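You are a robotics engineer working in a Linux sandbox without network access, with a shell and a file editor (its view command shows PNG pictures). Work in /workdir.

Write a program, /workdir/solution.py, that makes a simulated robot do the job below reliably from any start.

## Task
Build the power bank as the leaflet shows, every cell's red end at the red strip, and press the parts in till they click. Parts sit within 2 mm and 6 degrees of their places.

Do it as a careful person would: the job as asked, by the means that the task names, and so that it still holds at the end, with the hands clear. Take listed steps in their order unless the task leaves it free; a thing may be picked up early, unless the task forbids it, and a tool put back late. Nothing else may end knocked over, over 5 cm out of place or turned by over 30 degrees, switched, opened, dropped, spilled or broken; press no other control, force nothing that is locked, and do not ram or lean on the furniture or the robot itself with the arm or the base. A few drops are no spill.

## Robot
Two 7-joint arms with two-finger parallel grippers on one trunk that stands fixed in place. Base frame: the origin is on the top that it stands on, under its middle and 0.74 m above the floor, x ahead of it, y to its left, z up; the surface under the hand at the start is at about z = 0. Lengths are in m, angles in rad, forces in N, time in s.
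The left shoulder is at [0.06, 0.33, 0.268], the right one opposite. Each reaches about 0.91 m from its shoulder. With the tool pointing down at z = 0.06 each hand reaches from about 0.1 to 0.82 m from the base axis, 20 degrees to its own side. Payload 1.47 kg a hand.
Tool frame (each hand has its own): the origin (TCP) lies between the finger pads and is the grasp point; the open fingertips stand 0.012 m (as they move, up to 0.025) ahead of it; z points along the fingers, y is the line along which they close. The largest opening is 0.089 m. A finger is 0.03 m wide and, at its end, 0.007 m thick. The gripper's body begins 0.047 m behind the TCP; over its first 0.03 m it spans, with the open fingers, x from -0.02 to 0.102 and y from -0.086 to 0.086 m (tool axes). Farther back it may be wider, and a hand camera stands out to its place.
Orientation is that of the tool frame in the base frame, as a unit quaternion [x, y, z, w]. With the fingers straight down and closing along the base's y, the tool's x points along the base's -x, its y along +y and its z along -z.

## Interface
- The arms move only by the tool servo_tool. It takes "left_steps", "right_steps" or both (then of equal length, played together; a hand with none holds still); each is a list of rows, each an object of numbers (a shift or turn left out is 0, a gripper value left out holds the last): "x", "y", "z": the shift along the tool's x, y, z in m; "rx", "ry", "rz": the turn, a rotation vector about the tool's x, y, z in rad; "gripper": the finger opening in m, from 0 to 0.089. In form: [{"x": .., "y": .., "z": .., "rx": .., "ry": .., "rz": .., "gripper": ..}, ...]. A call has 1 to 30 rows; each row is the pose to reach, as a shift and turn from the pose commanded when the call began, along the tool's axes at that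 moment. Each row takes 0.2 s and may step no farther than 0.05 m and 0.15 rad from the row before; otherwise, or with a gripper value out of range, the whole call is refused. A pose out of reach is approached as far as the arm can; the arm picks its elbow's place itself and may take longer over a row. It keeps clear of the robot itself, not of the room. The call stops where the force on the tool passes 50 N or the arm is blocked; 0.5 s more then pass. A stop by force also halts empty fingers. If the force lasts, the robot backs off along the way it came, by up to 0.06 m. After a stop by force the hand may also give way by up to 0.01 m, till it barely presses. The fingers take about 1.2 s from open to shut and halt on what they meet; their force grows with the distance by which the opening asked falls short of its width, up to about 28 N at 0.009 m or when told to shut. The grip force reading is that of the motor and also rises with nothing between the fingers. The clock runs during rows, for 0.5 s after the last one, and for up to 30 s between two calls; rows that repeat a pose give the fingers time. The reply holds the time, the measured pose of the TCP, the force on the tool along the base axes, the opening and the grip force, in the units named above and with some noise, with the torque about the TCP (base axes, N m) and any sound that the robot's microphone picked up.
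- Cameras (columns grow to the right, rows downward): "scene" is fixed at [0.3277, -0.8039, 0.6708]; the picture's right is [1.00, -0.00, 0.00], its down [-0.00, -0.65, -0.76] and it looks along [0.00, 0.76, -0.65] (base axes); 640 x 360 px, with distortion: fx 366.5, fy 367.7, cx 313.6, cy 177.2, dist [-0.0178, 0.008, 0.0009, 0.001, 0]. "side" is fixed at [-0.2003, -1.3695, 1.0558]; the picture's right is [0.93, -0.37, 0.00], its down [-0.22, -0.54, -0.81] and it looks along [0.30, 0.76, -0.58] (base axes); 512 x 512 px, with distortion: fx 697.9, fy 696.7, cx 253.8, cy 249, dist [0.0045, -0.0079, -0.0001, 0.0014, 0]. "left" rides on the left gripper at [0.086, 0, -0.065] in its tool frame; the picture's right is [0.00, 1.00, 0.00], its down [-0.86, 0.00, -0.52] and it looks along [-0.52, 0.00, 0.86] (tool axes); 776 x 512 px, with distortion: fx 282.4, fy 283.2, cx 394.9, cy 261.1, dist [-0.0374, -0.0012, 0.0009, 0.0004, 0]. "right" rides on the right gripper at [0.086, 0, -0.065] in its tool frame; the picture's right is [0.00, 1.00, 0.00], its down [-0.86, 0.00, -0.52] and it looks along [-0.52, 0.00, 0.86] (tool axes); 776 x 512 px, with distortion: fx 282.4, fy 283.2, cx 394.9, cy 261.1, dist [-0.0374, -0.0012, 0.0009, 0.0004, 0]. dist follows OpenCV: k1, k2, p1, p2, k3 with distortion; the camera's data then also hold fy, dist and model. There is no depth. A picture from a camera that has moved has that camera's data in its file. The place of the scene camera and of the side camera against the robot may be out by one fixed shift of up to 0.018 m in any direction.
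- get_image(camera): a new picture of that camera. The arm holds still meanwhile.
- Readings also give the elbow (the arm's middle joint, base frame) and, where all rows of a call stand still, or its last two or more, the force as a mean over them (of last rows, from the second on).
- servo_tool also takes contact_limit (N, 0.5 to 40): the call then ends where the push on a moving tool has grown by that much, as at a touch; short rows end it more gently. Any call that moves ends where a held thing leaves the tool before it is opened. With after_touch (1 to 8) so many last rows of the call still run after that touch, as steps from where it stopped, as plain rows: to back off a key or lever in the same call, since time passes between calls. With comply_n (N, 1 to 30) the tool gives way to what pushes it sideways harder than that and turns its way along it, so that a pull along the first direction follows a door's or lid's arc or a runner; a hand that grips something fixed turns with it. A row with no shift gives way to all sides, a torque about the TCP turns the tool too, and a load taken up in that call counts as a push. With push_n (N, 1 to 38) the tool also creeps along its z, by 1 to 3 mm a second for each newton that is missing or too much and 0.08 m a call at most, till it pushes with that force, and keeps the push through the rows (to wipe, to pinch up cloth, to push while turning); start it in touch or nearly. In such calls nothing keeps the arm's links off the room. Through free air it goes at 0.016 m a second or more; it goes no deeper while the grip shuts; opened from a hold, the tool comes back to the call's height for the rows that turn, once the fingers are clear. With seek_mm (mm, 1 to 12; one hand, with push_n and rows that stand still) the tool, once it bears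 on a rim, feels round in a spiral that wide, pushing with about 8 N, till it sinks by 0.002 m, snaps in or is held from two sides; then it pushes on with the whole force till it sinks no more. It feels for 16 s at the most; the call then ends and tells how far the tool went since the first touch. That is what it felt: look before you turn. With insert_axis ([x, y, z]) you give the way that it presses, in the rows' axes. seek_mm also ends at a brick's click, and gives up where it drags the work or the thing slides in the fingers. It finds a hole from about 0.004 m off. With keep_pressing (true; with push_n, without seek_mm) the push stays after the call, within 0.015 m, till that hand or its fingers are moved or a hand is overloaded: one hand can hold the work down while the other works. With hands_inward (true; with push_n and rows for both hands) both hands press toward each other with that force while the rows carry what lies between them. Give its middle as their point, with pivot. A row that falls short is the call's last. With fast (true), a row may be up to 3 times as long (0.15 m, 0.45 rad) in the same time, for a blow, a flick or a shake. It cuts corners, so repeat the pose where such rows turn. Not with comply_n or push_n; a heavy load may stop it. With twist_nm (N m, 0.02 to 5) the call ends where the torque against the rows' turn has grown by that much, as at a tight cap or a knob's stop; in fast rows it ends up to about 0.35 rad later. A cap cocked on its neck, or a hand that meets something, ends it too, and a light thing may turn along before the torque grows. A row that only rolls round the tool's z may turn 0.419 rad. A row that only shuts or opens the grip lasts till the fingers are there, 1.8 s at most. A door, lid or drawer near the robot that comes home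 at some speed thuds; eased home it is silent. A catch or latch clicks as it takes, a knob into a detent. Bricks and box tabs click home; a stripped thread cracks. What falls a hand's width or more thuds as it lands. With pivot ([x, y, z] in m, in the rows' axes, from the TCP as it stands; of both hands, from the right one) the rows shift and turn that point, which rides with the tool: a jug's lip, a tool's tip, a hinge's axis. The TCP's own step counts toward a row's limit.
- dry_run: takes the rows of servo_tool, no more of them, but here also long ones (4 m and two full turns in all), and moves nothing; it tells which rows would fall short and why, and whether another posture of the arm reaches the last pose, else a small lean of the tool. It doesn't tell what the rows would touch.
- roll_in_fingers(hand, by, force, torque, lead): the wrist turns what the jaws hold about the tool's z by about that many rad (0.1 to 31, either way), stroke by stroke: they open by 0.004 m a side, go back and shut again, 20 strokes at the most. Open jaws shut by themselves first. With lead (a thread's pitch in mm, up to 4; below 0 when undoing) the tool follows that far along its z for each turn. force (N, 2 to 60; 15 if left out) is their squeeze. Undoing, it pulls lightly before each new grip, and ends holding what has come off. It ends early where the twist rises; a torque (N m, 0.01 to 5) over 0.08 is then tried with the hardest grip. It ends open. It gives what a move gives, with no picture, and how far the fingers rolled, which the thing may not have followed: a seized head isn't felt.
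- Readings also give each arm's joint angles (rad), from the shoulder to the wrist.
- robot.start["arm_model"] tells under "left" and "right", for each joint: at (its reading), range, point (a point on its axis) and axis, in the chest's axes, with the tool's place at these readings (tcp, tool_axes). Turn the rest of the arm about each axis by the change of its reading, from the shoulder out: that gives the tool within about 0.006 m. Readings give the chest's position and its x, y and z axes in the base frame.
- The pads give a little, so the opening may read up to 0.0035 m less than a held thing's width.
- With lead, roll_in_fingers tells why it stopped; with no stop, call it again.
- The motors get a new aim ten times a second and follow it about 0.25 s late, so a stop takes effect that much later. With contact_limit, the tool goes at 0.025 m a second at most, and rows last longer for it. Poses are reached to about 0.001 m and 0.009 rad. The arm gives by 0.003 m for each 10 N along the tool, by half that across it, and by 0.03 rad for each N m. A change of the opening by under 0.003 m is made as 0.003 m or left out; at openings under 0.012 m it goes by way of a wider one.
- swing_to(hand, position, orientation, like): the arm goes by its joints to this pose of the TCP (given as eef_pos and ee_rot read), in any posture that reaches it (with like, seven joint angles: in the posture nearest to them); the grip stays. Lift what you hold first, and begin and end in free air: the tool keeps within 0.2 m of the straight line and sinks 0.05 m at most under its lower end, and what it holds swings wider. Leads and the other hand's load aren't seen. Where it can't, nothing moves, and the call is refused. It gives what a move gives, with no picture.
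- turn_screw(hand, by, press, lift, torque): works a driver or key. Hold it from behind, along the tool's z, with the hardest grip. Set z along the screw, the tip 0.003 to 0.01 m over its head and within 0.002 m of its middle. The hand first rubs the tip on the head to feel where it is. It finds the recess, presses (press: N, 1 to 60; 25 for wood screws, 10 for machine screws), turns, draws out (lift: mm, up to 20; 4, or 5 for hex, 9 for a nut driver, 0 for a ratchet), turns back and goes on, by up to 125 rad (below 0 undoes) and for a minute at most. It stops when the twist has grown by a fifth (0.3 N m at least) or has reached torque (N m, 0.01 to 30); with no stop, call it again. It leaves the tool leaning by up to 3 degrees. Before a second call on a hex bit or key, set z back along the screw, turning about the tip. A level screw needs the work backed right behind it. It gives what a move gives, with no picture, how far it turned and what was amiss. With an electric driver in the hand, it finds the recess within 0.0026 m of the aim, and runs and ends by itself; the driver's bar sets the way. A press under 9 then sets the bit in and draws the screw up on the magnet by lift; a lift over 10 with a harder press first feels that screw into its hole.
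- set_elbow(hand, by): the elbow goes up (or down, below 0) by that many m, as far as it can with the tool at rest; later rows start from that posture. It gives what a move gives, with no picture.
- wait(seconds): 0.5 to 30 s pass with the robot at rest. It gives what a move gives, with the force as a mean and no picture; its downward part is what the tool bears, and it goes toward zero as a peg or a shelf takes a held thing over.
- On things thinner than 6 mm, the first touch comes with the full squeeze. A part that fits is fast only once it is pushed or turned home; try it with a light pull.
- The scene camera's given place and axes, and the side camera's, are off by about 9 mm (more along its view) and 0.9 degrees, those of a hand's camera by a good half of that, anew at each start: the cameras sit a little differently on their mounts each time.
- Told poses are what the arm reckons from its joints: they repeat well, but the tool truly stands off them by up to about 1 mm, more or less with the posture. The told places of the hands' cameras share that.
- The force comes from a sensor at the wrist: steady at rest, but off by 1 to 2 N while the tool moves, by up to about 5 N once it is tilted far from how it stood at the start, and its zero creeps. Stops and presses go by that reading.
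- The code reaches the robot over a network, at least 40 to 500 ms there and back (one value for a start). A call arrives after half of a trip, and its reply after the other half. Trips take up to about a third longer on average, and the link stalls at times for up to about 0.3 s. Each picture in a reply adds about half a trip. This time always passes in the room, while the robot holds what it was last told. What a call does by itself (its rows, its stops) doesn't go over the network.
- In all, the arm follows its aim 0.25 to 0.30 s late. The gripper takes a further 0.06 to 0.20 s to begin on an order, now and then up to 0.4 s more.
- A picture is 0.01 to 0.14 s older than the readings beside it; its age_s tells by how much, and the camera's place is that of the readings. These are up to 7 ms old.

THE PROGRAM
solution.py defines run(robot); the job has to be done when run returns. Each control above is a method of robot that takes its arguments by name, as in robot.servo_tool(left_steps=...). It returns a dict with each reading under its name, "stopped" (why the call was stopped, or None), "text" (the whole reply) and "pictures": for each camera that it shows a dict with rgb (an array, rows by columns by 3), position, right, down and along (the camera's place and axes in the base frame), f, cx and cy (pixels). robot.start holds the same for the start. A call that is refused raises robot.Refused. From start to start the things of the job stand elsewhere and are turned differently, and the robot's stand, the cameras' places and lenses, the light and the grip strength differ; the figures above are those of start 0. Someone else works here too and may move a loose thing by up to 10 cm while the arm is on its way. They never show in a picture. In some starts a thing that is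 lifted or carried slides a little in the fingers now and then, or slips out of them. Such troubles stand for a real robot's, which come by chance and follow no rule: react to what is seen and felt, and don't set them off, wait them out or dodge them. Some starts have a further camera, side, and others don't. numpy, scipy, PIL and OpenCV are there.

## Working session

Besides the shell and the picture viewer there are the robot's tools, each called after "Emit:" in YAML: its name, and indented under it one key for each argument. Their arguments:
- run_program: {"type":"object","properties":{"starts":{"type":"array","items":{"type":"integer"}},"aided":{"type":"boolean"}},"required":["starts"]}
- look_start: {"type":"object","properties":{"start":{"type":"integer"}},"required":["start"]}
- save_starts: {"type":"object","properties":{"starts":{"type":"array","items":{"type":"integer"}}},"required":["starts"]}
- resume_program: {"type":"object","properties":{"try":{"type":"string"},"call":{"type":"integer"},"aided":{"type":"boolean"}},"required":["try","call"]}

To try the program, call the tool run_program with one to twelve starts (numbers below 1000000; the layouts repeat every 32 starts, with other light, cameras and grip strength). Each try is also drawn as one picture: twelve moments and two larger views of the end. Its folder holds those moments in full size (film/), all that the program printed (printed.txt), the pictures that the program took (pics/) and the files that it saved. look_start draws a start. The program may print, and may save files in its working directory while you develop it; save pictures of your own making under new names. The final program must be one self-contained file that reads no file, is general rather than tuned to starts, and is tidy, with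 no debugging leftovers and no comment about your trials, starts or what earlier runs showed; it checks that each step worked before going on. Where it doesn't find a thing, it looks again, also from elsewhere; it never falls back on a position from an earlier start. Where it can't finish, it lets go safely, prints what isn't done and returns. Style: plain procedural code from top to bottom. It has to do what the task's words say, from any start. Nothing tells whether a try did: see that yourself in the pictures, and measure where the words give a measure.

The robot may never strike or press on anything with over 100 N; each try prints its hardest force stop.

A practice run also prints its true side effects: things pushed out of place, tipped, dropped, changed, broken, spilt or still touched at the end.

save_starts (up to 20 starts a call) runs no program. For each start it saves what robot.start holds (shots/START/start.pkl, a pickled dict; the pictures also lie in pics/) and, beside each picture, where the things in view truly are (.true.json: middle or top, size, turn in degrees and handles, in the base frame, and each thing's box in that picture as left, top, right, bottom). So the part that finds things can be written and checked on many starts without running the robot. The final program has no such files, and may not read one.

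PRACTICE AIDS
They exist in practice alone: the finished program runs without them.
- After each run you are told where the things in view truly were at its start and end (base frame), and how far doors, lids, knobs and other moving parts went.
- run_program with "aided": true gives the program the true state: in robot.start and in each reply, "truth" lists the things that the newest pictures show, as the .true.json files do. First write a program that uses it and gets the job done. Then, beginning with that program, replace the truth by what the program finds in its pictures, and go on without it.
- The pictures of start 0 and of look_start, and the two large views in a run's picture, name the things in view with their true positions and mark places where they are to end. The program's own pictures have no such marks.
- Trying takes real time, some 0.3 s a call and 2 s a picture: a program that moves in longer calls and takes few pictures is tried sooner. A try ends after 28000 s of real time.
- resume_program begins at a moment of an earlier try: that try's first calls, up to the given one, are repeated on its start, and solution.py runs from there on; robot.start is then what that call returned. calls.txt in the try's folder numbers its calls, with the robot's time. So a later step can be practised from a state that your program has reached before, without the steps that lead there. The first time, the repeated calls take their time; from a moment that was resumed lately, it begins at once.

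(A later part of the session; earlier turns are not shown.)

```bash
cd /workdir && for d in runs/026_* runs/027_* runs/028_*; do echo "== $d"; f=$d/notes.txt; [ -f $f ] || f=$d/printed.txt; awk '/plan red strip|red strip/{p=1} /board/{if(p)exit} p' $f | grep -i "held\|above\|case" | cut -c1-130 | head -24; done | head -230
```

```text
== runs/026_start1
  case 12 [-0.2 -0.1  0.1 -0. ] view 20
  held [ 0.3  0.1  0.4 -0.  -0.2 -0. ] s0.52 op 4.1 true [ 0.2 -0.   1.1] 0 tilt 1
  in [0. 0.] above 9.9 [-0.1  0.9 13.9  0.1] call 78
  in [0.  0.7] above -0.1 [-0.1 -0.4  3.9  0.1] call 81
  case 15 [ 0.5 -0.   0.3 -0. ] view 24
  held [-3.8  0.6  0.3 -0.   0.1 -0.1] s0.46 op 4.1 true [0.3 0.1 1.1] -0 tilt 1
  in [0. 0.] above 5.7 [ 0.2 -0.1  9.7  0.4] call 110
  in [0.  0.7] above 10.1 [-1.1 -0.4 14.1 -0.2] call 113
  in [ 0.  -0.7] above 7.0 [-0.   1.1 11.   0.2] call 116
  in [0.9 0. ] above 6.8 [-0.3  0.  10.8  0.2] call 119
  in [-0.9  0. ] above 6.5 [ 1.2  0.3 10.5  0. ] call 122
  in [0.  1.4] above 10.0 [-0.1 -1.1 14.   0. ] call 125
  in [ 0.  -1.4] above 7.0 [-0.3  1.5 11.   0. ] call 128
  in [1.8 0. ] above 9.6 [-2.1 -0.  13.6  0. ] call 131
  in [-1.8  0. ] above 6.9 [ 2.3 -0.1 10.9  0. ] call 134
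  case 15 [-0.  -0.3  0.3  0. ] view 25
  held [-2.2  0.5  0.2 -0.   0.1 -0.2] s0.48 op 4.1 true [ 0.8 -0.   0.7] -0 tilt 0
  in [0. 0.] above 6.6 [-0.5  0.1 10.6  0. ] call 141
  in [0.  0.7] above 9.8 [ 0.6 -0.5 13.8  0. ] call 144
  in [ 0.  -0.7] above 7.4 [ 0.2  0.4 11.4  0. ] call 147
  in [0.9 0. ] above 6.6 [-0.9  0.4 10.6  0. ] call 150
  in [-0.9  0. ] above 6.0 [ 1.   0.7 10.  -0.2] call 153
  in [0.  1.4] above 10.2 [-0.1 -1.5 14.2  0. ] call 156
  in [ 0.  -1.4] above 6.5 [ 0.1  1.2 10.5 -0.1] call 159
== runs/026_start10
  case 15 [-0.3  0.3 -0.1  0.1] view 20
  held [ 0.8  0.6  0.3 -0.  -0.   0. ] s0.50 op 4.1 true [0.2 0.1 1.4] -1 tilt 2
  in [0. 0.] above 9.7 [ 0.2  0.2 13.7 -0. ] call 78
  in [0.  0.7] above 9.8 [ 0.2  0.  13.8 -0. ] call 81
  in [ 0.  -0.7] above 9.7 [ 0.4  1.3 13.7 -0. ] call 84
  in [0.9 0. ] above 9.5 [-1.4 -0.7 13.5 -0.2] call 87
  in [-0.9  0. ] above 9.5 [ 0.9  0.6 13.5 -0. ] call 90
  in [0.  1.4] above 5.7 [ 0.1 -1.5  9.7  0.2] call 93
  in [0.  2.1] above 6.1 [-0.2 -2.1 10.1 -0. ] call 96
  in [0.  0.7] above 10.0 [-0.3 -0.3 14.  -0. ] call 99
  in [0.9 1.4] above 7.0 [-1.5 -1.7 11.  -0. ] call 102
  in [-0.9  1.4] above 5.1 [ 0.7 -1.2  9.1 -0. ] call 105
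  in [0.  2.8] above 6.1 [ 0.  -2.4 10.1 -0. ] call 108
  in [0. 0.] above 9.7 [-0.6  0.8 13.7 -0. ] call 111
  in [1.8 1.4] above 6.6 [-1.8 -1.8 10.6 -0. ] call 114
  in [-1.8  1.4] above 6.5 [ 1.5 -1.3 10.5 -0. ] call 117
  case 14 [-0.2 -0.4 -0.2 -0.2] view 21
  held [ 0.2  0.7  0.8 -0.  -0.  -0.4] s0.75 op 4.1 true [-0.1 -0.6  1.2] 0 tilt 0
  in [0. 0.] above -0.7 [ 0.4 -0.3  4.   0.3] call 124
  case 13 [ 0.7  0.3 -0.1  0. ] view 25
  held [ 0.7  0.3  0.4 -0.   0.3 -0.4] s0.75 op 4.1 true [-0.6 -0.4  0.5] -0 tilt 0
  in [0. 0.] above 5.3 [ 0.3 -0.4 10.5  0.2] call 153
  in [0.  0.7] above 5.6 [ 0.2 -0.5 10.8  0.2] call 156
  in [ 0.  -0.7] above 6.5 [-0.2  1.1 11.7 -0.3] call 159
== runs/026_start11
  case 12 [-0.1  0.   0.1 -0.1] view 20
  held [ 0.2  0.5  0.1 -0.  -0.3 -0.2] s1.00 op 4.1 true [ 1.2 -0.4  1.2] -0 tilt 2
  in [0. 0.] above 5.7 [-0.8  0.5 10.8  0. ] call 82
  in [0.  0.7] above 4.2 [0.4 0.3 9.3 0. ] call 85
  in [ 0.  -0.7] above 4.5 [ 0.3 -0.5  9.6  0. ] call 88
  in [0.9 0. ] above 0.3 [ 1.   0.4  5.4 -0. ] call 91
  case 14 [-0.7  0.7  0.7  0.2] view 24
  held [-0.4 -0.9  0.7  0.   0.2 -0.2] s0.78 op 4.1 true [-1.1 -0.2  0.4] 0 tilt 3
  in [0. 0.] above 0.3 [0.3 0.1 5.7 0.1] call 121
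== runs/026_start12
  case 13 [ 0.1 -0.  -0.   0.1] view 20
  held [ 0.5 -0.6  0.3  0.   0.1  0.2] s0.87 op 4.0 true [0.3 0.2 0.4] 0 tilt 0
  in [0. 0.] above -0.1 [ 0.2  0.4  5.3 -0. ] call 79
  case 13 [-0.1  0.1  0.1 -0.1] view 24
  held [-0.5 -0.6  0.4  0.   0.   0.1] s1.00 op 4.0 true [-0.9 -0.1  1.1] -0 tilt 2
  in [0. 0.] above -0.5 [0.2 0.4 4.  0.1] call 111
== runs/026_start13
  case 15 [ 0.3  0.5 -0.3  0. ] view 20
  held [-0.3 -0.3  1.2  0.  -0.2  0.7] s0.92 op 3.8 true [-1.  -0.8  1.8] 1 tilt 1
  in [0. 0.] above 9.0 [ 0.3  0.6 15.4  0.1] call 78
  in [0.  0.7] above 0.9 [-0.  -0.5  7.3  0.1] call 81
  case 15 [-0.8  0.1  0.3 -0.1] view 24
  held [ 0.2 -0.4  0.3  0.   0.1  0.4] s0.91 op 3.8 true [-0.6 -0.5  0.6] 1 tilt 0
  in [0. 0.] above 5.9 [-0.4  0.1 10.5  0. ] call 110
  in [0.  0.7] above 0.3 [-0.  -0.4  4.9 -0.1] call 113
== runs/026_start14
  case 15 [-0.1  0.2  0.2 -0. ] view 20
  held [ 0.1  0.1  0.4 -0.   0.   0.2] s1.00 op 4.1 true [0.6 0.3 0.5] -0 tilt 0
  in [0. 0.] above 9.4 [-0.2  1.  14.8 -0. ] call 82
  in [0.  0.7] above 9.5 [ 0.1  1.  14.9 -0. ] call 85
  in [ 0.  -0.7] above 0.3 [ 0.1 -0.4  5.7 -0. ] call 88
  case 15 [-0.5  0.2  0.2  0. ] view 23
  held [-0.1  0.3  0.7 -0.   0.2  0. ] s0.96 op 4.1 true [0.2 0.5 1.2] 0 tilt 1
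  in [0. 0.] above 5.5 [ 0.3 -0.7 10.8 -0.2] call 114
  in [0.  0.7] above 6.5 [-0.5  0.2 11.8 -0.2] call 117
  in [ 0.  -0.7] above 5.1 [ 0.3 -0.3 10.4  0. ] call 120
  in [0.9 0. ] above 5.4 [ 0.7 -0.  10.7  0. ] call 123
  in [-0.9  0. ] above 6.2 [-1.   0.4 11.5  0. ] call 126
  in [0.  1.4] above 6.3 [-0.2  1.6 11.6  0. ] call 129
  in [ 0.  -1.4] above 9.5 [ 0.2 -1.9 14.8  0. ] call 132
  in [1.8 0. ] above 5.9 [ 2.  -0.1 11.2  0. ] call 135
  in [-1.8  0. ] above 9.0 [-2.2  0.8 14.3  0. ] call 138
  case 15 [ 0.2 -0.7  0.2  0.1] view 24
  held [ 0.4  0.1  0.1 -0.   0.   0. ] s0.96 op 4.1 true [ 0.5 -0.2  0.3] -0 tilt 0
  in [0. 0.] above 0.1 [0.6 0.  5.5 0.1] call 145
== runs/026_start2
  case 14 [ 0.1 -0.3  0.4  0. ] view 20
  held [-0.7 -0.4  0.   0.  -0.2  0.1] s0.88 op 4.1 true [ 0.9 -0.   0.4] -0 tilt 1
  in [0. 0.] above -0.5 [0.3 0.5 4.  0. ] call 79
  case 14 [ 0.2  0.3  0.2 -0.1] view 24
  held [-0.9  0.1 -0.1 -0.  -0.2  0.2] s0.96 op 4.1 true [0.5 0.  0.8] -0 tilt 3
  in [0. 0.] above 6.8 [ 0.4  0.6 11.  -0. ] call 108
  in [0.  0.7] above 7.6 [-0.  -0.1 11.8 -0. ] call 111
  in [ 0.  -0.7] above 6.9 [ 0.2  0.8 11.1 -0. ] call 114
  in [0.9 0. ] above 0.2 [-0.8  0.3  4.4 -0. ] call 117
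== runs/026_start3
  case 12 [ 0.   0.3 -0.   0.1] view 20
  held [-0.3 -0.6  0.5  0.  -0.1  0.1] s1.00 op 4.0 true [-0.9  0.5  0.8] -0 tilt 1
  in [0. 0.] above 0.4 [ 0.   0.2  6.2 -0.1] call 79
  case 13 [ 0.3 -0.4  0.2 -0.2] view 24
  held [ 0.4 -1.1  1.   0.  -0.3 -0.1] s0.75 op 4.0 true [ 0.4 -0.   1.8] -0 tilt 2
  in [0. 0.] above 4.8 [ 0.1  0.4 10.1 -0.1] call 109
  in [0.  0.7] above 3.3 [0.  0.4 8.7 0. ] call 112
  in [ 0.  -0.7] above 0.5 [ 0.2  0.5  5.9 -0.1] call 115
== runs/026_start4
  case 13 [-0.1  0.1  0.1 -0. ] view 20
  held [-0.   0.5 -0.  -0.  -0.1 -0.5] s0.61 op 4.1 true [-11.5  -0.2   0.2] 0 tilt 2
  in [0. 0.] above 11.0 [ 0.3  1.  15.1 -0.1] call 79
  in [0.  0.7] above 10.1 [-0.1  0.2 14.2 -0.1] call 82
  in [ 0.  -0.7] above 10.7 [ 0.6  1.  14.8 -0.1] call 85
  in [0.9 0. ] above 10.6 [-0.6  0.2 14.7  0.4] call 88
  in [-0.9  0. ] above 10.6 [ 1.2  0.4 14.7  0.1] call 91
  in [0.  1.4] above 10.2 [ 0.4 -1.  14.3  0.1] call 94
  in [ 0.  -1.4] above 11.0 [ 0.8  1.5 15.1  0.2] call 97
  in [1.8 0. ] above 10.7 [-1.6 -0.1 14.8 -0.2] call 100
  in [-1.8  0. ] above 9.9 [ 2.1 -0.1 14.   0.1] call 103
  case 14 [-0.   0.3 -0.   0.1] view 21
  held [-0.   0.6 -0.  -0.  -0.1 -0.5] s0.61 op 4.1 true [-12.4   0.3   0.6] 0 tilt 1
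  in [0. 0.] above 10.9 [ 0.3  0.6 15.   0. ] call 110
  in [0.  0.7] above 10.6 [ 0.3 -0.7 14.7  0. ] call 113
  in [ 0.  -0.7] above 10.9 [ 0.1  0.9 15.  -0.2] call 116
  in [0.9 0. ] above 10.9 [-1.   0.4 15.  -0.2] call 119
  in [-0.9  0. ] above 11.2 [ 1.1  0.6 15.3  0. ] call 122
  in [0.  1.4] above 9.7 [ 0.1 -1.3 13.8 -0.2] call 125
  in [ 0.  -1.4] above 10.9 [ 0.7  2.2 15.  -0.2] call 128
  in [1.8 0. ] above 9.3 [-1.9 -0.6 13.4 -0.2] call 131
  in [-1.8  0. ] above 11.0 [ 2.5  0.7 15.1  0.3] call 134
  case 13 [ 0.2 -0.2 -0.  -0.1] view 22
  held [-0.   0.5  0.  -0.  -0.  -0.4] s0.61 op 4.1 true [-12.4  -0.5   0. ] 0 tilt 0
== runs/026_start5
  case 14 [-0.4  0.1 -0.   0. ] view 20
  held [ 0.4 -0.8 -0.1  0.   0.3 -0.4] s1.00 op 4.1 true [ 0.3 -0.1  0. ] -1 tilt 1
  in [0. 0.] above -0.5 [0.1 0.2 4.  0. ] call 78
  case 15 [ 0.8  0.1  0.2 -0.1] view 24
  held [ 0.1 -0.4 -0.   0.   0.2 -0.4] s0.89 op 4.1 true [0.1 0.9 0.9] 0 tilt 2
  in [0. 0.] above -0.4 [ 0.5  0.7  4.  -0.1] call 106
== runs/026_start6
  case 8 [-0.   0.   0.1  0. ] view 20
  held [ 0.6 -0.5  0.5  0.   0.1  0. ] s1.00 op 4.1 true [ 0.5 -0.1  0.5] 0 tilt 0
  in [0. 0.] above -0.2 [-0.1 -0.1  4.4  0. ] call 78
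  case 15 [ 0.  -0.1  0.2 -0.1] view 24
  held [-0.1 -0.9  0.3  0.  -0.1 -0. ] s0.94 op 4.1 true [1.2 0.3 0.3] 0 tilt 2
  in [0. 0.] above -0.1 [0.1 0.3 5.  0.1] call 106
== runs/026_start8
  case 15 [-0.1 -0.1  0.2 -0.1] view 20
  held [ 0.5 -0.4 -0.6  0.  -0.2  0. ] s1.00 op 4.1 true [ 1.2 -0.2 -1.2] 0 tilt 0
  in [0. 0.] above 8.1 [-0.2 -0.2 11.5 -0.1] call 82
  in [0.  0.7] above 7.7 [-0.   0.9 11.1 -0.1] call 85
  in [ 0.  -0.7] above 7.3 [ 0.1  0.1 10.7 -0.1] call 88
  in [0.9 0. ] above 0.0 [ 0.8 -0.2  3.4 -0.1] call 91
  case 15 [0.1 0.2 0.  0.1] view 24
  held [ 0.3  0.1  0.2 -0.   0.1  0. ] s0.95 op 4.1 true [1.1 0.8 0.8] 0 tilt 0
  in [0. 0.] above 1.6 [ 0.4 -0.4  6.3 -0.1] call 120
== runs/027_start16
== runs/027_start17
!! 107 right  stopped in row 6 (right hand): the held thing left the tool; the commanded pose is now the measured one
== runs/027_start19
== runs/027_start20
== runs/027_start21
== runs/027_start22
== runs/028_start0
  case 13 [ 0.1 -0.   0.1  0. ] view 22
  case 11 [-0.1  0.1  0.1  0. ] view 25
  held [ 0.2 -0.7  0.   0.   0.2 -0.1] s1.00 op 4.0 true [-0.7  1.   1.8] 0 tilt 0
  in above 6.6 [-0.1 -1.4 11.1 -0.3] call 94
  in above -0.6 [ 0.2  1.5  3.9 -0.2] call 98
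  case 11 [ 0.1 -0.   0.1 -0.1] view 27
  case 12 [ 0.3  0.1  0.1 -0. ] view 30
  held [ 0.2 -0.6  0.   0.   0.2 -0.1] s1.00 op 4.0 true [-0.7  1.1  1. ] 0 tilt 0
  in above 5.6 [ 0.1  2.  10.5 -0.1] call 129
  in above 1.5 [0.5 0.1 6.4 0.1] call 133
== runs/028_start16
  case 15 [ 0.1  0.3 -0.   0.1] view 22
  case 12 [ 0.2 -0.   0.   0. ] view 25
  held [-0.1  0.2  0.7 -0.  -0.2  0. ] s1.00 op 4.1 true [-1.3  0.1  1.8] 0 tilt 1
  in above 5.1 [ 0.  -1.3  9.9 -0.2] call 94
  in above 3.7 [ 0.4  0.6  8.5 -0.2] call 98
  in above 4.8 [-0.1 -1.3  9.6 -0.1] call 101
  in above 3.9 [-0.3  0.5  8.7 -0.2] call 105
  in above 9.6 [ 1.3 -2.1 14.4 -0.2] call 108
  in above 4.6 [-1.1 -2.   9.4 -0.2] call 111
  in above 3.6 [-0.9  0.9  8.4 -0.2] call 115
  in above 9.1 [ 3.7 -1.4 13.9 -0.2] call 118
  in above 7.9 [-2.7 -1.3 12.7  0.3] call 121
  in above 3.8 [-2.4  0.9  8.6  0.2] call 125
  case 12 [-0.4  0.3  0.  -0. ] view 26
  held [-0.3  0.  -0.9  0.   0.8  0.1] s0.96 op 4.1 true [-1.7  0.4  1.6] 0 tilt 2
  in above 3.1 [ 0.  -0.6  7.2  0.1] call 131
  in above 0.7 [ 0.   0.2  4.8 -0. ] call 135
  case 12 [ 0.  -0.4  0.5  0. ] view 28
  case 12 [-0.  -0.   0.5 -0.1] view 31
  held [ 1.4 -0.1  0.8  0.   0.3  0. ] s0.96 op 4.1 true [-0.4  0.1  1.4] 0 tilt 0
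  in above 7.2 [ 0.4  2.  12.4 -0.1] call 170
  in above 3.2 [ 0.6 -0.8  8.4 -0. ] call 174
  in above 5.1 [ 0.4  2.3 10.3 -0.1] call 177
  in above 2.9 [-0.  -0.8  8.1 -0.1] call 181
== runs/028_start17
  case 13 [-0.  -0.   0.6 -0.1] view 22
  case 10 [ 0.  -0.1  0.2  0. ] view 25
  held [ 0.2  0.6 -0.  -0.   0.   0.1] s1.00 op 4.0 true [ 0.5 -0.5 -0.1] 0 tilt 2
  in above 6.3 [-0.4 -1.7 10.8 -0.3] call 96
  in above 5.2 [-0.3  0.7  9.7 -0. ] call 100
  in above 5.7 [-0.2 -1.3 10.2 -0. ] call 103
  in above 4.6 [0.1 0.6 9.1 0. ] call 107
  in above 11.5 [ 1.3 -1.5 16.  -0. ] call 110
  in above 8.6 [-1.2 -1.5 13.1 -0. ] call 113
  in above 11.8 [ 3.1 -1.8 16.3 -0. ] call 116
  in above 8.8 [-2.4 -2.5 13.3  0. ] call 119
  case 11 [-0.1  0.3  0.1  0.1] view 26
  held [-0.   0.7  1.1 -0.   0.4 -0. ] s1.00 op 4.0 true [ 0.6 -0.5  0.3] -0 tilt 1
  in above 0.1 [-0.  -1.6  5.8 -0.1] call 125
  case 9 [-0.5 -0.1  0.4  0.1] view 28
  case 11 [ 0.  -0.1  0.3 -0. ] view 31
  held [ 0.5  1.   0.3 -0.   0.2  0.1] s1.00 op 4.0 true [ 1.5 -0.4  0.4] -0 tilt 1
  in above 7.3 [ 0.2  1.9 12.4  0.1] call 157
  in above 0.7 [ 0.  -1.2  5.8  0.1] call 161
== runs/028_start7
  case 12 [0.4 0.3 0.4 0.1] view 22
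  case 11 [-0.  -0.3  0.1 -0. ] view 25
```

```bash
cd /workdir && grep -n "mv 1\(0[5-9]\|1[0-9]\) \|mv 1[67][0-9] " runs/031_start17/log.txt | cut -c1-330 | sed 's/ q .*//' | head -50
```

```text
104: mv 105 r t184 at [444.7  81.1  92.9] miss [ 0.5 -0.4  0.3 -0.3 -0.3  0. ] F [ 0.  -0.3  0.1] op 4.0   
105: mv 106 r t187 at [ 356.1 -200.7   92.7] miss [-0.5 -0.5  0.1 -0.   0.  -1.2] F [ 0.  -0.1  0.1] op 4.0   
109: mv 108 r t188 at [ 355.  -198.3   76.4] miss [-0.6  0.8  0.  -0.9  0.   0.8] F [-0.1  0.   0.1] op 4.0   
110: mv 109 r t191 at [ 355.9 -198.6   63. ] miss [ 0.4  0.4  7.6 -0.7  0.   0.6] F [ 0.  -0.2  0.4] op 4.0 {'contact_limit': 3} STOP 
112: mv 110 r t192 at [ 355.7 -198.7   64.2] miss [-0.2 -0.1 -0.  -0.   0.   0. ] F [-0.1 -0.3  0.2] op 4.0   
113: mv 111 r t195 at [ 356.2 -202.8   64.8] miss [ 0.3 -0.2  0.6 -0.   0.   0. ] F [ 0.  -0.4  0. ] op 4.0 {'contact_limit': 2.5}  
115: mv 112 r t197 at [ 356.  -202.2   60.4] miss [ 0.1  0.5  5.  -7.1  1.4  0. ] F [ 0.1 -0.1  0. ] op 4.0 {'contact_limit': 7} STOP 
118: mv 113 r t198 at [ 356.3 -202.2   78.5] miss [ 0.4  0.4  0.1  2.8 -1.7 -2.8] F [-0.1 -0.1  0.1] op 4.0   
119: mv 114 r t199 at [ 355.8 -202.2   92.8] miss [-0.2  0.3  0.3  2.3  1.5  0.6] F [ 0.2 -0.3 -0.2] op 4.0   
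120: mv 115 r t200 at [ 355.8 -200.1   92.7] miss [ 0.   0.   0.3 -0.9  0.   0.8] F [-0.2 -0.1  0. ] op 0.0   
122: mv 116 r t200 at [ 355.8 -200.2   92.7] miss [  0.   -0.1 -17.3   0.7   1.5   0.6] F [ 0.2 -0.4  0.1] op 0.0  STOP 
124: mv 117 r t201 at [ 356.  -200.6  110.4] miss [ 0.2 -0.5  0.4  0.5 -1.7 -2.3] F [-0.1 -0.1  0.3] op 0.0   
125: mv 119 r t203 at [ 355.8 -202.3  120.1] miss [ 0.   0.7  0.1  2.8 -0.5 -3. ] F [0.2 0.  0.3] op 75.2   
173: mv 160 r t259 at [ 288.3 -201.5   62.1] miss [ 0.4  1.8 -0.3 -1.1  1.1  0. ] F [-0.1  0.7  0.3] op 4.0 {'contact_limit': 2.5} STOP 
175: mv 161 r t260 at [ 288.  -201.3   61.6] miss [ 0.   0.2  6.2 -3.7 -1.9  0. ] F [-0.2  0.   0.7] op 4.0 {'contact_limit': 7} STOP 
178: mv 162 r t261 at [ 287.8 -201.7   78.5] miss [-0.2 -0.2  0.6  5.5 -1.5 -0. ] F [-0.2  0.1 -0.2] op 4.0   
179: mv 163 r t262 at [ 288.2 -201.3   92.2] miss [ 0.3  0.2  0.1  4.4 -1.2 -0. ] F [-0.2  0.3  0. ] op 4.0   
180: mv 164 r t263 at [ 287.  -201.4   92. ] miss [ 0.2 -0.7  0.1  7.1  1.4  2.5] F [ 0.1  0.1 -0.1] op 4.0   
184: mv 166 r t264 at [ 286.9 -200.1   75.6] miss [-0.2 -0.2 -0.3 -2.8 -0.   2.7] F [-0.2  0.1  0.2] op 4.0   
185: mv 167 r t267 at [ 286.6 -200.2   61.5] miss [-0.4 -0.3  6.1  0.6  0.   2.2] F [-0.5 -0.1  0.6] op 4.0 {'contact_limit': 3} STOP 
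187: mv 168 r t268 at [ 286.7 -200.1   62.6] miss [ 0.1  0.1 -0.1 -2.8 -0.   0. ] F [-0.3  0.   0.1] op 4.0   
188: mv 169 r t270 at [ 287.1 -201.5   62.7] miss [ 0.5  2.7  0.  -0.9  1.4 -2.8] F [-0.5  0.6 -0.2] op 4.0 {'contact_limit': 2.5} STOP 
190: mv 170 r t271 at [ 286.2 -201.7   55.6] miss [-0.5 -0.2  0.2 -0.7  1.1 -2.3] F [-0.9  0.2  0.2] op 4.0 {'contact_limit': 7}  
193: mv 171 r t273 at [ 286.2 -201.7   55.6] miss [-0.   0.4  0.  -0.   0.  -0. ] F [-0.9  0.2  0.1] op 4.0   
195: mv 172 r t274 at [ 286.2 -201.8   55.7] miss [-0.   0.7  0.1  1.4  1.4 -0. ] F [-1.7  3.   0.5] op 4.0   
197: mv 173 r t275 at [ 286.2 -201.7   55.6] miss [ 0.  0.  0. -0.  0. -0.] F [-0.6  0.5 -0.1] op 4.0   
198: mv 174 r t276 at [ 286.1 -201.7   55.7] miss [-0.1 -0.4  0.1 -0.   0.  -0. ] F [-0.8  0.6 -0.2] op 4.0   
200: mv 175 r t278 at [ 286.  -200.7   55.7] miss [-0.2  0.2  0.1 -1.4 -1.4  0. ] F [-0.2 -0.4  0.4] op 4.0   
202: mv 176 r t279 at [ 286.  -200.7   55.7] miss [-0.2 -0.2  0.1 -1.4 -1.4  0. ] F [-0.2 -0.2  0. ] op 4.0   
204: mv 177 r t280 at [ 286.  -200.7   55.7] miss [-0.2 -0.6  0.1 -1.4 -1.4  0. ] F [-0.3  0.   0.2] op 4.0   
206: mv 178 r t281 at [ 285.8 -200.5   55.6] miss [-0.4 -0.8  0.  -2.8  0.   0. ] F [ 0.1 -2.7  0.5] op 4.0   
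208: mv 179 r t282 at [ 286.1 -201.3   55.5] miss [-0.1  0.4 -0.1 -1.4 -1.4  2.8] F [-0.3  0.3  0.2] op 4.0   
```

```bash
cd /workdir && sed -n 110,116p runs/031_start17/log.txt | cut -c1-420; echo; sed -n 188,191p runs/031_start17/log.txt | cut -c1-420; grep -h "stopped in row" runs/028_*/log.txt | sed 's/[0-9.]\+/N/g' | sed 's/ q .*//' | sort | uniq -c | sort -rn | head
```

```text
 mv 109 r t191 at [ 355.9 -198.6   63. ] miss [ 0.4  0.4  7.6 -0.7  0.   0.6] F [ 0.  -0.2  0.4] op 4.0 {'contact_limit': 3} STOP  q -0.4 -0.2 0.9 2.8 0.3 0.6 1.7
  in above 7.6 [-1.5  0.1 11.6  0. ] call 109
 mv 110 r t192 at [ 355.7 -198.7   64.2] miss [-0.2 -0.1 -0.  -0.   0.   0. ] F [-0.1 -0.3  0.2] op 4.0    q -0.4 -0.2 0.9 2.8 0.3 0.6 1.7
 mv 111 r t195 at [ 356.2 -202.8   64.8] miss [ 0.3 -0.2  0.6 -0.   0.   0. ] F [ 0.  -0.4  0. ] op 4.0 {'contact_limit': 2.5}   q -0.4 -0.2 0.9 2.8 0.3 0.6 1.7
  end [ 2.7  0.4 13.4  0. ] [ 0.4 -0.   0. ]
 mv 112 r t197 at [ 356.  -202.2   60.4] miss [ 0.1  0.5  5.  -7.1  1.4  0. ] F [ 0.1 -0.1  0. ] op 4.0 {'contact_limit': 7} STOP  q -0.4 -0.2 0.9 2.8 0.3 0.6 1.8
  in above 5.0 [2.2 0.2 9.1 0. ] call 112

 mv 169 r t270 at [ 287.1 -201.5   62.7] miss [ 0.5  2.7  0.  -0.9  1.4 -2.8] F [-0.5  0.6 -0.2] op 4.0 {'contact_limit': 2.5} STOP  q 0.3 -0.4 0.3 3.0 0.2 0.6 -1.2
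  end [ 0.6  0.2 11.8 -0. ] [-0.6 -0.5 -0.2]
 mv 170 r t271 at [ 286.2 -201.7   55.6] miss [-0.5 -0.2  0.2 -0.7  1.1 -2.3] F [-0.9  0.2  0.2] op 4.0 {'contact_limit': 7}   q 0.3 -0.4 0.3 3.0 0.2 0.5 -1.2
  in above 0.2 [ 0.8 -0.7  4.7 -0. ] call 170
      1 !! N right  stopped in row N (right hand): the held thing left the tool; the commanded pose is now the measured one
```

```bash
cd /workdir && grep -n -B4 -A5 "  short" runs/030_start19/log.txt | cut -c1-200 | sed 's/ q .*//' | head -90; grep -v "^  close" runs/030_start18/notes.txt | cut -c1-170 | head -30
```

```text
86-plan red strip call 83 t171 left cost 20.2 w4 p0  [451.2 291.1  20.3] r393 tw1.7 lean 0.00 0.00
87- mv 85 l t174 at [449.8 291.8 124.4] miss [-0.2 -0.4 -0.4 -2.8 -6.2  0.6] F [-0.2 -0.2  0. ] op 16.3   
88- mv 86 l t176 at [451.6 290.9  83.9] miss [ 0.4 -0.2 -0.3 -1.4 -1.4  4.9] F [-0.3 -0.1  0.2] op 16.3   
89- mv 87 l t179 at [450.9 291.3  39.3] miss [-0.3  0.2  0.1 -1.4 -1.4  4.9] F [ 0.  -0.1  0.3] op 16.3 {'contact_limit': 4}  
90:  short [-0.2  0.3  0.1] False
91- mv 88 l t181 at [450.8 291.3  39.4] miss [-0.3  0.2  0.2 -1.1 -1.1  2.5] F [-0.5 -0.1  0.4] op 4.2   
92- mv 89 l t183 at [451.5 291.1  69.7] miss [ 0.4 -0.   0.4 -0.9 -3.7  3.4] F [-0.2 -0.2 -0.2] op 4.2   
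93- mv 90 l t184 at [450.8 291.1  92.2] miss [-0.4 -0.   0.1 -0.7 -3.   2.8] F [-0.2  0.1  0.1] op 4.2   
94- mv 91 l t187 at [398.4 121.3  92. ] miss [-0.6 -0.5 -0.1  2.  -0.9 -3.3] F [-0.1  0.2  0. ] op 4.2   
95- mv 92 l t189 at [398.7 121.9 102.1] miss [-0.2  0.2  0.  -0.3  3.5 -5.8] F [ 0.4 -0.3 -0.2] op 4.2   
--
115-plan red strip call 112 t230 left cost 14.3 w17 p0 FETCH z-0.0 [381.3 123.1   4.9] r367 tw2.1 lean 0.04 0.02
116- mv 114 l t233 at [387.5 161.1 115.5] miss [-0.2 -0.1 -0.2  0.3 -1.9  0.8] F [-0.2 -0.2  0.2] op 28.9   
117- mv 115 l t234 at [387.1 162.7  75.5] miss [-0.7 -0.2 -0.3  1.4  1.6  0.4] F [-0.3  0.1  0.1] op 28.9   
118- mv 116 l t238 at [387.8 165.1  29.8] miss [-0.2  0.1  2.  -0.1  3.   0.4] F [-0.2  0.2  0.9] op 28.9 {'contact_limit': 4} STOP 
119:  short [-0.2  0.2 -1. ] True
120- mv 117 l t240 at [387.8 165.1  29.9] miss [ 0.   0.  -0.5  0.1 -2.8 -1.4] F [-0.1  0.1  0.7] op 28.9   
121- mv 118 l t242 at [388.  165.1  30.8] miss [ 0.2  0.   0.5  0.1 -2.2 -1.2] F [0.1 0.  0.3] op 17.1   
122- mv 119 l t244 at [387.6 165.1  60.2] miss [-0.2  0.  -0.2  0.1 -1.8 -0.9] F [-0.1  0.3  0.1] op 17.1   
123- mv 120 l t245 at [387.8 164.3  87.7] miss [ 0.  -0.8  0.1  2.8 -1.4  0.6] F [-0.1  0.1  0.1] op 17.1   
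124-  meeting [array([ 0.4, -0.8,  0.1, -2.4, -0.6, -0.6]), array([ 0.5,  0.7,  0.1, -0.7,  0.6, -0.5])]
--
129- mv 127 r t270 at [461.8 -68.1 150.7] miss [-0.7  0.3 -0.3 -4.6 -2.3 -1.8] F [-0.5  0.   0.5] op 16.0   
130- mv 128 r t271 at [461.6 -68.1 150.9] miss [-0.8  0.2 -0.1 -3.6 -1.8 -1.5] F [-0.6  0.1  0.4] op 16.0   
131- mv 129 r t272 at [462.3 -50.8 133.3] miss [-0.1 -0.1 -0.  -4.6 -2.3 -1.8] F [-0.5  0.1  0.6] op 16.0   
132- mv 130 r t276 at [462.  -18.9 101.7] miss [-0.3  0.1  0.3 -4.6 -2.3 -1.8] F [-0.6  0.   0.3] op 16.0 {'contact_limit': 4}  
133:  short [0.3 0.3 0.1] False
134- mv 131 r t278 at [462.  -18.6 101.8] miss [-0.2  0.4  0.4 -3.6 -1.2  7.5] F [-1.3  0.8  0.8] op 4.2   
135-  handover True op 0.0167 0.0042 F [ 1.  -1.1 -1.7] [-1.3  0.8  0.8] call 131
136- mv 132 l t279 at [377.   16.7  98.8] miss [ 0.6 -0.3 -0.5  0.1  3.1  2.2] F [ 0.7 -0.3 -0.9] op 28.9   
137- mv 133 l t281 at [376.2  41.8 124.5] miss [-0.3  0.1  0.6 -2.5  1.7 -0.1] F [ 0.8 -0.6 -1.4] op 29.3   
138- mv 134 l t283 at [376.3  91.6 174. ] miss [-0.2  0.3  0.5 -2.  -2.3  1.5] F [ 0.5 -0.5 -0.8] op 29.3   
--
162-plan red strip call 159 t340 right cost 6.2 w4 p0 FETCH z-1.0 [423.9 -31.8  17.4] r471 tw0.9 lean -0.07 -0.09
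163- mv 161 r t343 at [411.9 -31.3 120.5] miss [-0.2  0.1 -0.1 -1.7  0.7  3.1] F [-0.3  0.   0.8] op 16.0   
164- mv 162 r t344 at [416.6 -31.5  80.9] miss [-0.1  0.1 -0.  -1.8  1.2  3.2] F [0.  0.  0.7] op 16.0   
165- mv 163 r t348 at [421.8 -32.1  36.7] miss [ 0.  -0.4  0.5 -1.8  1.2  3.2] F [-0.2  0.1  0.7] op 16.0 {'contact_limit': 4}  
166:  short [ 0.4 -0.1  0.5] False
167- mv 164 r t350 at [421.9 -32.   36.9] miss [ 0.1 -0.2  0.6 -1.4  1.   2.5] F [-0.2  0.1  0.7] op 4.6   
168- mv 165 r t352 at [421.9 -32.   66.3] miss [ 0.1 -0.2 -0.1 -1.1  0.8  2. ] F [-0.1  0.2  0.5] op 4.2   
169- mv 166 r t353 at [421.7 -32.   92.6] miss [-0.1 -0.1 -0.2 -0.9  0.6  1.6] F [0.1 0.1 0.5] op 4.2   
170-  set down [424.  -32.1  36.6]
171- mv 168 r t355 at [424.8 -32.3  92.5] miss [ 0.8 -0.2 -0.1 -1.4  1.4 -0.6] F [ 0.2 -0.3  0.8] op 4.2   
--
191-plan red strip call 189 t399 right cost 6.2 w4 p0 FETCH z-1.0 [422.3 -31.8  17.5] r470 tw0.9 lean -0.05 -0.06
192- mv 191 r t402 at [413.9 -31.6 121.2] miss [ 0.1  0.   0.2 -1.5  0.6  1.7] F [-0.3 -0.3  0.6] op 16.0   
193- mv 192 r t404 at [416.4 -31.2  81.2] miss [-0.7  0.5  0.  -1.8  4.3  2.1] F [-0.5  0.1  0.7] op 16.0   
194- mv 193 r t407 at [421.  -31.4  36.3] miss [ 0.2  0.4 -0.  -1.8  4.3  2.1] F [-0.2 -0.3  0.7] op 16.0 {'contact_limit': 4}  
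195:  short [-0.4 -0.2 -0. ] False
196- mv 194 r t408 at [421.1 -31.3  36.5] miss [ 0.3  0.4  0.2 -1.5  0.6  1.7] F [-0.2 -0.1  0.9] op 4.2   
197- mv 195 r t411 at [421.2 -31.6  67.2] miss [ 0.3  0.   0.8  0.2 -0.9  1.4] F [0.  0.3 0.8] op 0.0  STOP 
198-!! 195 right  stopped in row 6 (right hand): the held thing left the tool; the commanded pose is now the measured one
199-  look round LOST [422.8 -32.1  48.2]
200- mv 196 r t412 at [420.9 -31.7 111. ] miss [-0.  -0.1  1.   0.2 -0.7  1.1] F [-0.4  0.   0.6] op 0.0   
--
213-plan red strip call 211 t446 right cost 10.8 w17 p0 FETCH z-0.0 [410.9 -32.1   2.2] r508 tw0.8 lean 0.00 0.00
214- mv 213 r t449 at [416.7  31.7 111.2] miss [-0.2 -0.  -0.2  0.1  1.9 -2.2] F [-0.2 -0.2  0.6] op 28.9   
215- mv 214 r t450 at [416.9  31.6  71.8] miss [ 0.1 -0.2  0.4  0.1  2.4 -2.7] F [-0.5 -0.4  0.9] op 28.9   
216- mv 215 r t454 at [417.3  31.9  24.9] miss [ 0.7 -0.   1.5  0.2 -0.4 -2.7] F [-0.6 -0.4  1.5] op 28.9 {'contact_limit': 4} STOP 
217:  short [ 0.  -0.7 -1.5] True
218- mv 216 r t456 at [417.4  32.   27. ] miss [ 0.1  0.1  1.5 -0.1  2.8  0. ] F [-0.3 -0.4  1. ] op 28.9   
219- mv 217 r t457 at [417.4  32.   26.9] miss [ 0.1  0.1 -0.1 -0.   2.3  0. ] F [ 0.  -0.3  0.9] op 16.7   
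220- mv 218 r t458 at [417.4  31.9  27.1] miss [  0.1  -0.  -29.9  -0.    1.8   0. ] F [-0.4 -0.4  0.8] op 0.0  STOP 
221-!! 218 right  stopped in row 1 (right hand): the held thing left the tool; the commanded pose is now the measured one
222-  look round LOST [411.5 -32.2   3. ]
--
237-plan red strip call 235 t499 right cost 10.8 w17 p0 FETCH z-0.0 [423.2 -29.7   2.1] r440 tw-2.2 lean -0.00 0.00
238- mv 237 r t502 at [430.7 -93.8 111.9] miss [ 0.1 -0.2  0.5 -0.   3.   1.2] F [-0.2  0.1  0.5] op 29.6   
239- mv 238 r t504 at [430.  -94.1  71.2] miss [-0.6 -0.6 -0.1 -1.4  5.2  0.8] F [-0.1 -0.2  0.8] op 29.6   
240- mv 239 r t508 at [431.2 -93.6  24.7] miss [ 0.7 -0.   1.4 -0.   3.7  0.8] F [-0.5  0.   1.2] op 29.6 {'contact_limit': 4} STOP 
241:  short [-0.   0.7 -1.6] True
242- mv 240 r t509 at [431.  -93.8  26.4] miss [-0.2 -0.2  1.1 -0.  -0.   0. ] F [-0.4  0.2  0.9] op 29.6   
243- mv 241 r t511 at [431.2 -93.7  26.9] miss [ 0.  -0.1  1.4 -0.  -0.   0. ] F [-0.3  0.1  0.7] op 16.7   
244- mv 242 r t513 at [430.9 -93.9  57. ] miss [-0.3 -0.2  1.2 -0.  -0.  -2.8] F [-0.1  0.4  0.5] op 16.7   
245- mv 243 r t514 at [431.3 -93.7  82.7] miss [ 0.2  0.   0.4 -0.  -0.  -2.3] F [0.1 0.1 0.6] op 16.7   
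246-  meeting [array([ 0.4,  0.8,  0.1,  2.3,  0.5, -0.6]), array([ 0.5, -0.7,  0.1,  0.7, -0.6, -0.5])]
--
263-plan red strip call 262 t546 right cost 10.8 w17 p0 FETCH z0.0 [402.8 -38.8   0.5] r499 tw0.8 lean 0.00 -0.00
264- mv 264 r t549 at [410.7  24.5 111.4] miss [-0.3 -0.2 -0.  -2.7  1.   2.3] F [-0.3 -0.2  1. ] op 28.5   
265- mv 265 r t551 at [411.1  25.1  71.4] miss [ 0.1  0.2  0.  -3.   1.   2.6] F [-0.3  0.1  0.9] op 28.5   
266- mv 266 r t555 at [410.5  25.2  24.7] miss [-0.4  0.2  1.3 -3.   1.   2.6] F [-0.8  0.1  1.6] op 28.5 {'contact_limit': 4} STOP 
267:  short [-0.2  0.4 -1.7] True
268- mv 267 r t556 at [409.9  25.5  27.1] miss [-0.6  0.3  1.8  1.4 -1.4 -0. ] F [-0.6  0.   0.8] op 28.5   
269- mv 268 r t558 at [409.8  25.5  27.1] miss [-0.6  0.2  0.  -0.3  0.3  0. ] F [-0.6  0.   0.8] op 16.7   
270- mv 269 r t560 at [411.3  25.8  57. ] miss [ 1.   0.5 -0.1  1.2 -1.2 -0. ] F [-0.3  0.2  0.2] op 16.7   
271- mv 270 r t562 at [410.5  25.5  81.5] miss [ 0.   0.1 -0.6  1.  -0.9 -0. ] F [-0.2  0.2  0.6] op 16.7   
272-  meeting [array([ 0.5,  0.6,  0.1, -0.6,  0.6, -0.5]), array([ 0.5, -0.7,  0.1, -2.4, -0.6, -0.5])]
--
299-plan red strip call 298 t645 left cost 11.2 w17 p0 FETCH z-0.0 [464.8 -11.9   1.8] r539 tw-1.2 lean -0.00 0.00
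300- mv 300 l t648 at [427.5 -64.5 110.3] miss [-0.4 -0.  -0.9  0.8 -1.9  2.2] F [-0.3 -0.2  0. ] op 29.3   
case right [19, 19, 18, 18, 12, 19, 18] [ 320.1 -120.2  -90.2]
case left [20, 18, 17, 9, 17, 17, 19] [ 320.6 -121.2  -90.1]
plan red strip call 73 t112 left cost 20.9 w4 p0  [470.  154.8  21. ] r446 tw1.9 lean 0.00 0.00
  case 15 [-0.  -0.   0.1  0. ] view 22
plan red strip call 76 t144 left cost 20.8 w4 p0  [470.  154.8  21. ] r446 tw1.9 lean 0.00 0.00
plan red strip call 83 t151 left cost 20.4 w4 p0  [470.4 156.4  20.1] r446 tw1.9 lean 0.00 0.00
  short [ 0.3 -0.1 -0.2] False
DROPPED red strip [399.6 106.1 102.6]
  look round LOST [390.  107.1  86.5]
  located red strip s0.97 [389.4 112.4   7. ] yaw -94 tilt 90 ('true', array([389., 113.,   6.]), -94.0, 90) view 25
plan red strip call 109 t195 left cost 11.5 w17 p0 FETCH z-0.0 [380.9 113.1   7. ] r429 tw-0.9 lean -0.00 0.00
plan red strip call 112 t208 left cost 10.8 w17 p0 FETCH z-0.0 [380.9 113.1   7. ] r429 tw-0.9 lean -0.00 0.00
  short [-0.   0.5 -2.5] False
  meeting [array([ 0.5, -0.6,  0.1,  0.6, -0.6, -0.5]), array([ 0.5,  0.7,  0.1,  2.4,  0.6, -0.5])]
  short [ 0.2 -0.1  0.1] False
  handover True op 0.0166 0.0041 F [-0.2  1.5  2. ] [ 0.3 -0.5  0.7] call 129
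  set down [ 424.  -133.4   36. ]
  look round placed [ 423.5 -133.4   50.3]
  located red strip s0.81 [ 423.9 -131.7    9.2] yaw -90 tilt 177 ('true', array([ 424., -132.,    9.]), -89.0, 0) view 30
plan red strip call 153 t292 right cost 0.5 w4 p0  [ 423.5 -131.5   16.1] r414 tw1.1 lean 0.00 0.00
  case 14 [-0.3 -0.1  0.1  0.1] view 34
plan red strip call 156 t300 right cost 0.2 w4 p0  [ 423.5 -131.5   16.1] r414 tw1.1 lean 0.00 0.00
plan red strip call 160 t302 right cost 0.2 w4 p0  [ 423.5 -131.5   16.1] r414 tw1.1 lean 0.00 0.00
  short [0.1 0.4 0.8] False
  held [ 0.8  0.1  0.9 -0.  -0.2  0.1] s1.00 op 4.1 true [0.9 0.1 1.7] -0 tilt 0
  case 11 [ 0.2 -0.3  0.1 -0. ] view 36
  in above 5.6 [ 0.4 -0.9 11.3  0.1] call 171
  wall [ 0.1 -0.9 12.3] [0.2 0.  0.1]
  wall [ 0.   0.2 12.2] [0.2 0.3 0.2]
  wall [ 0.   0.2 12.2] [0.1 0.2 0.2]
```

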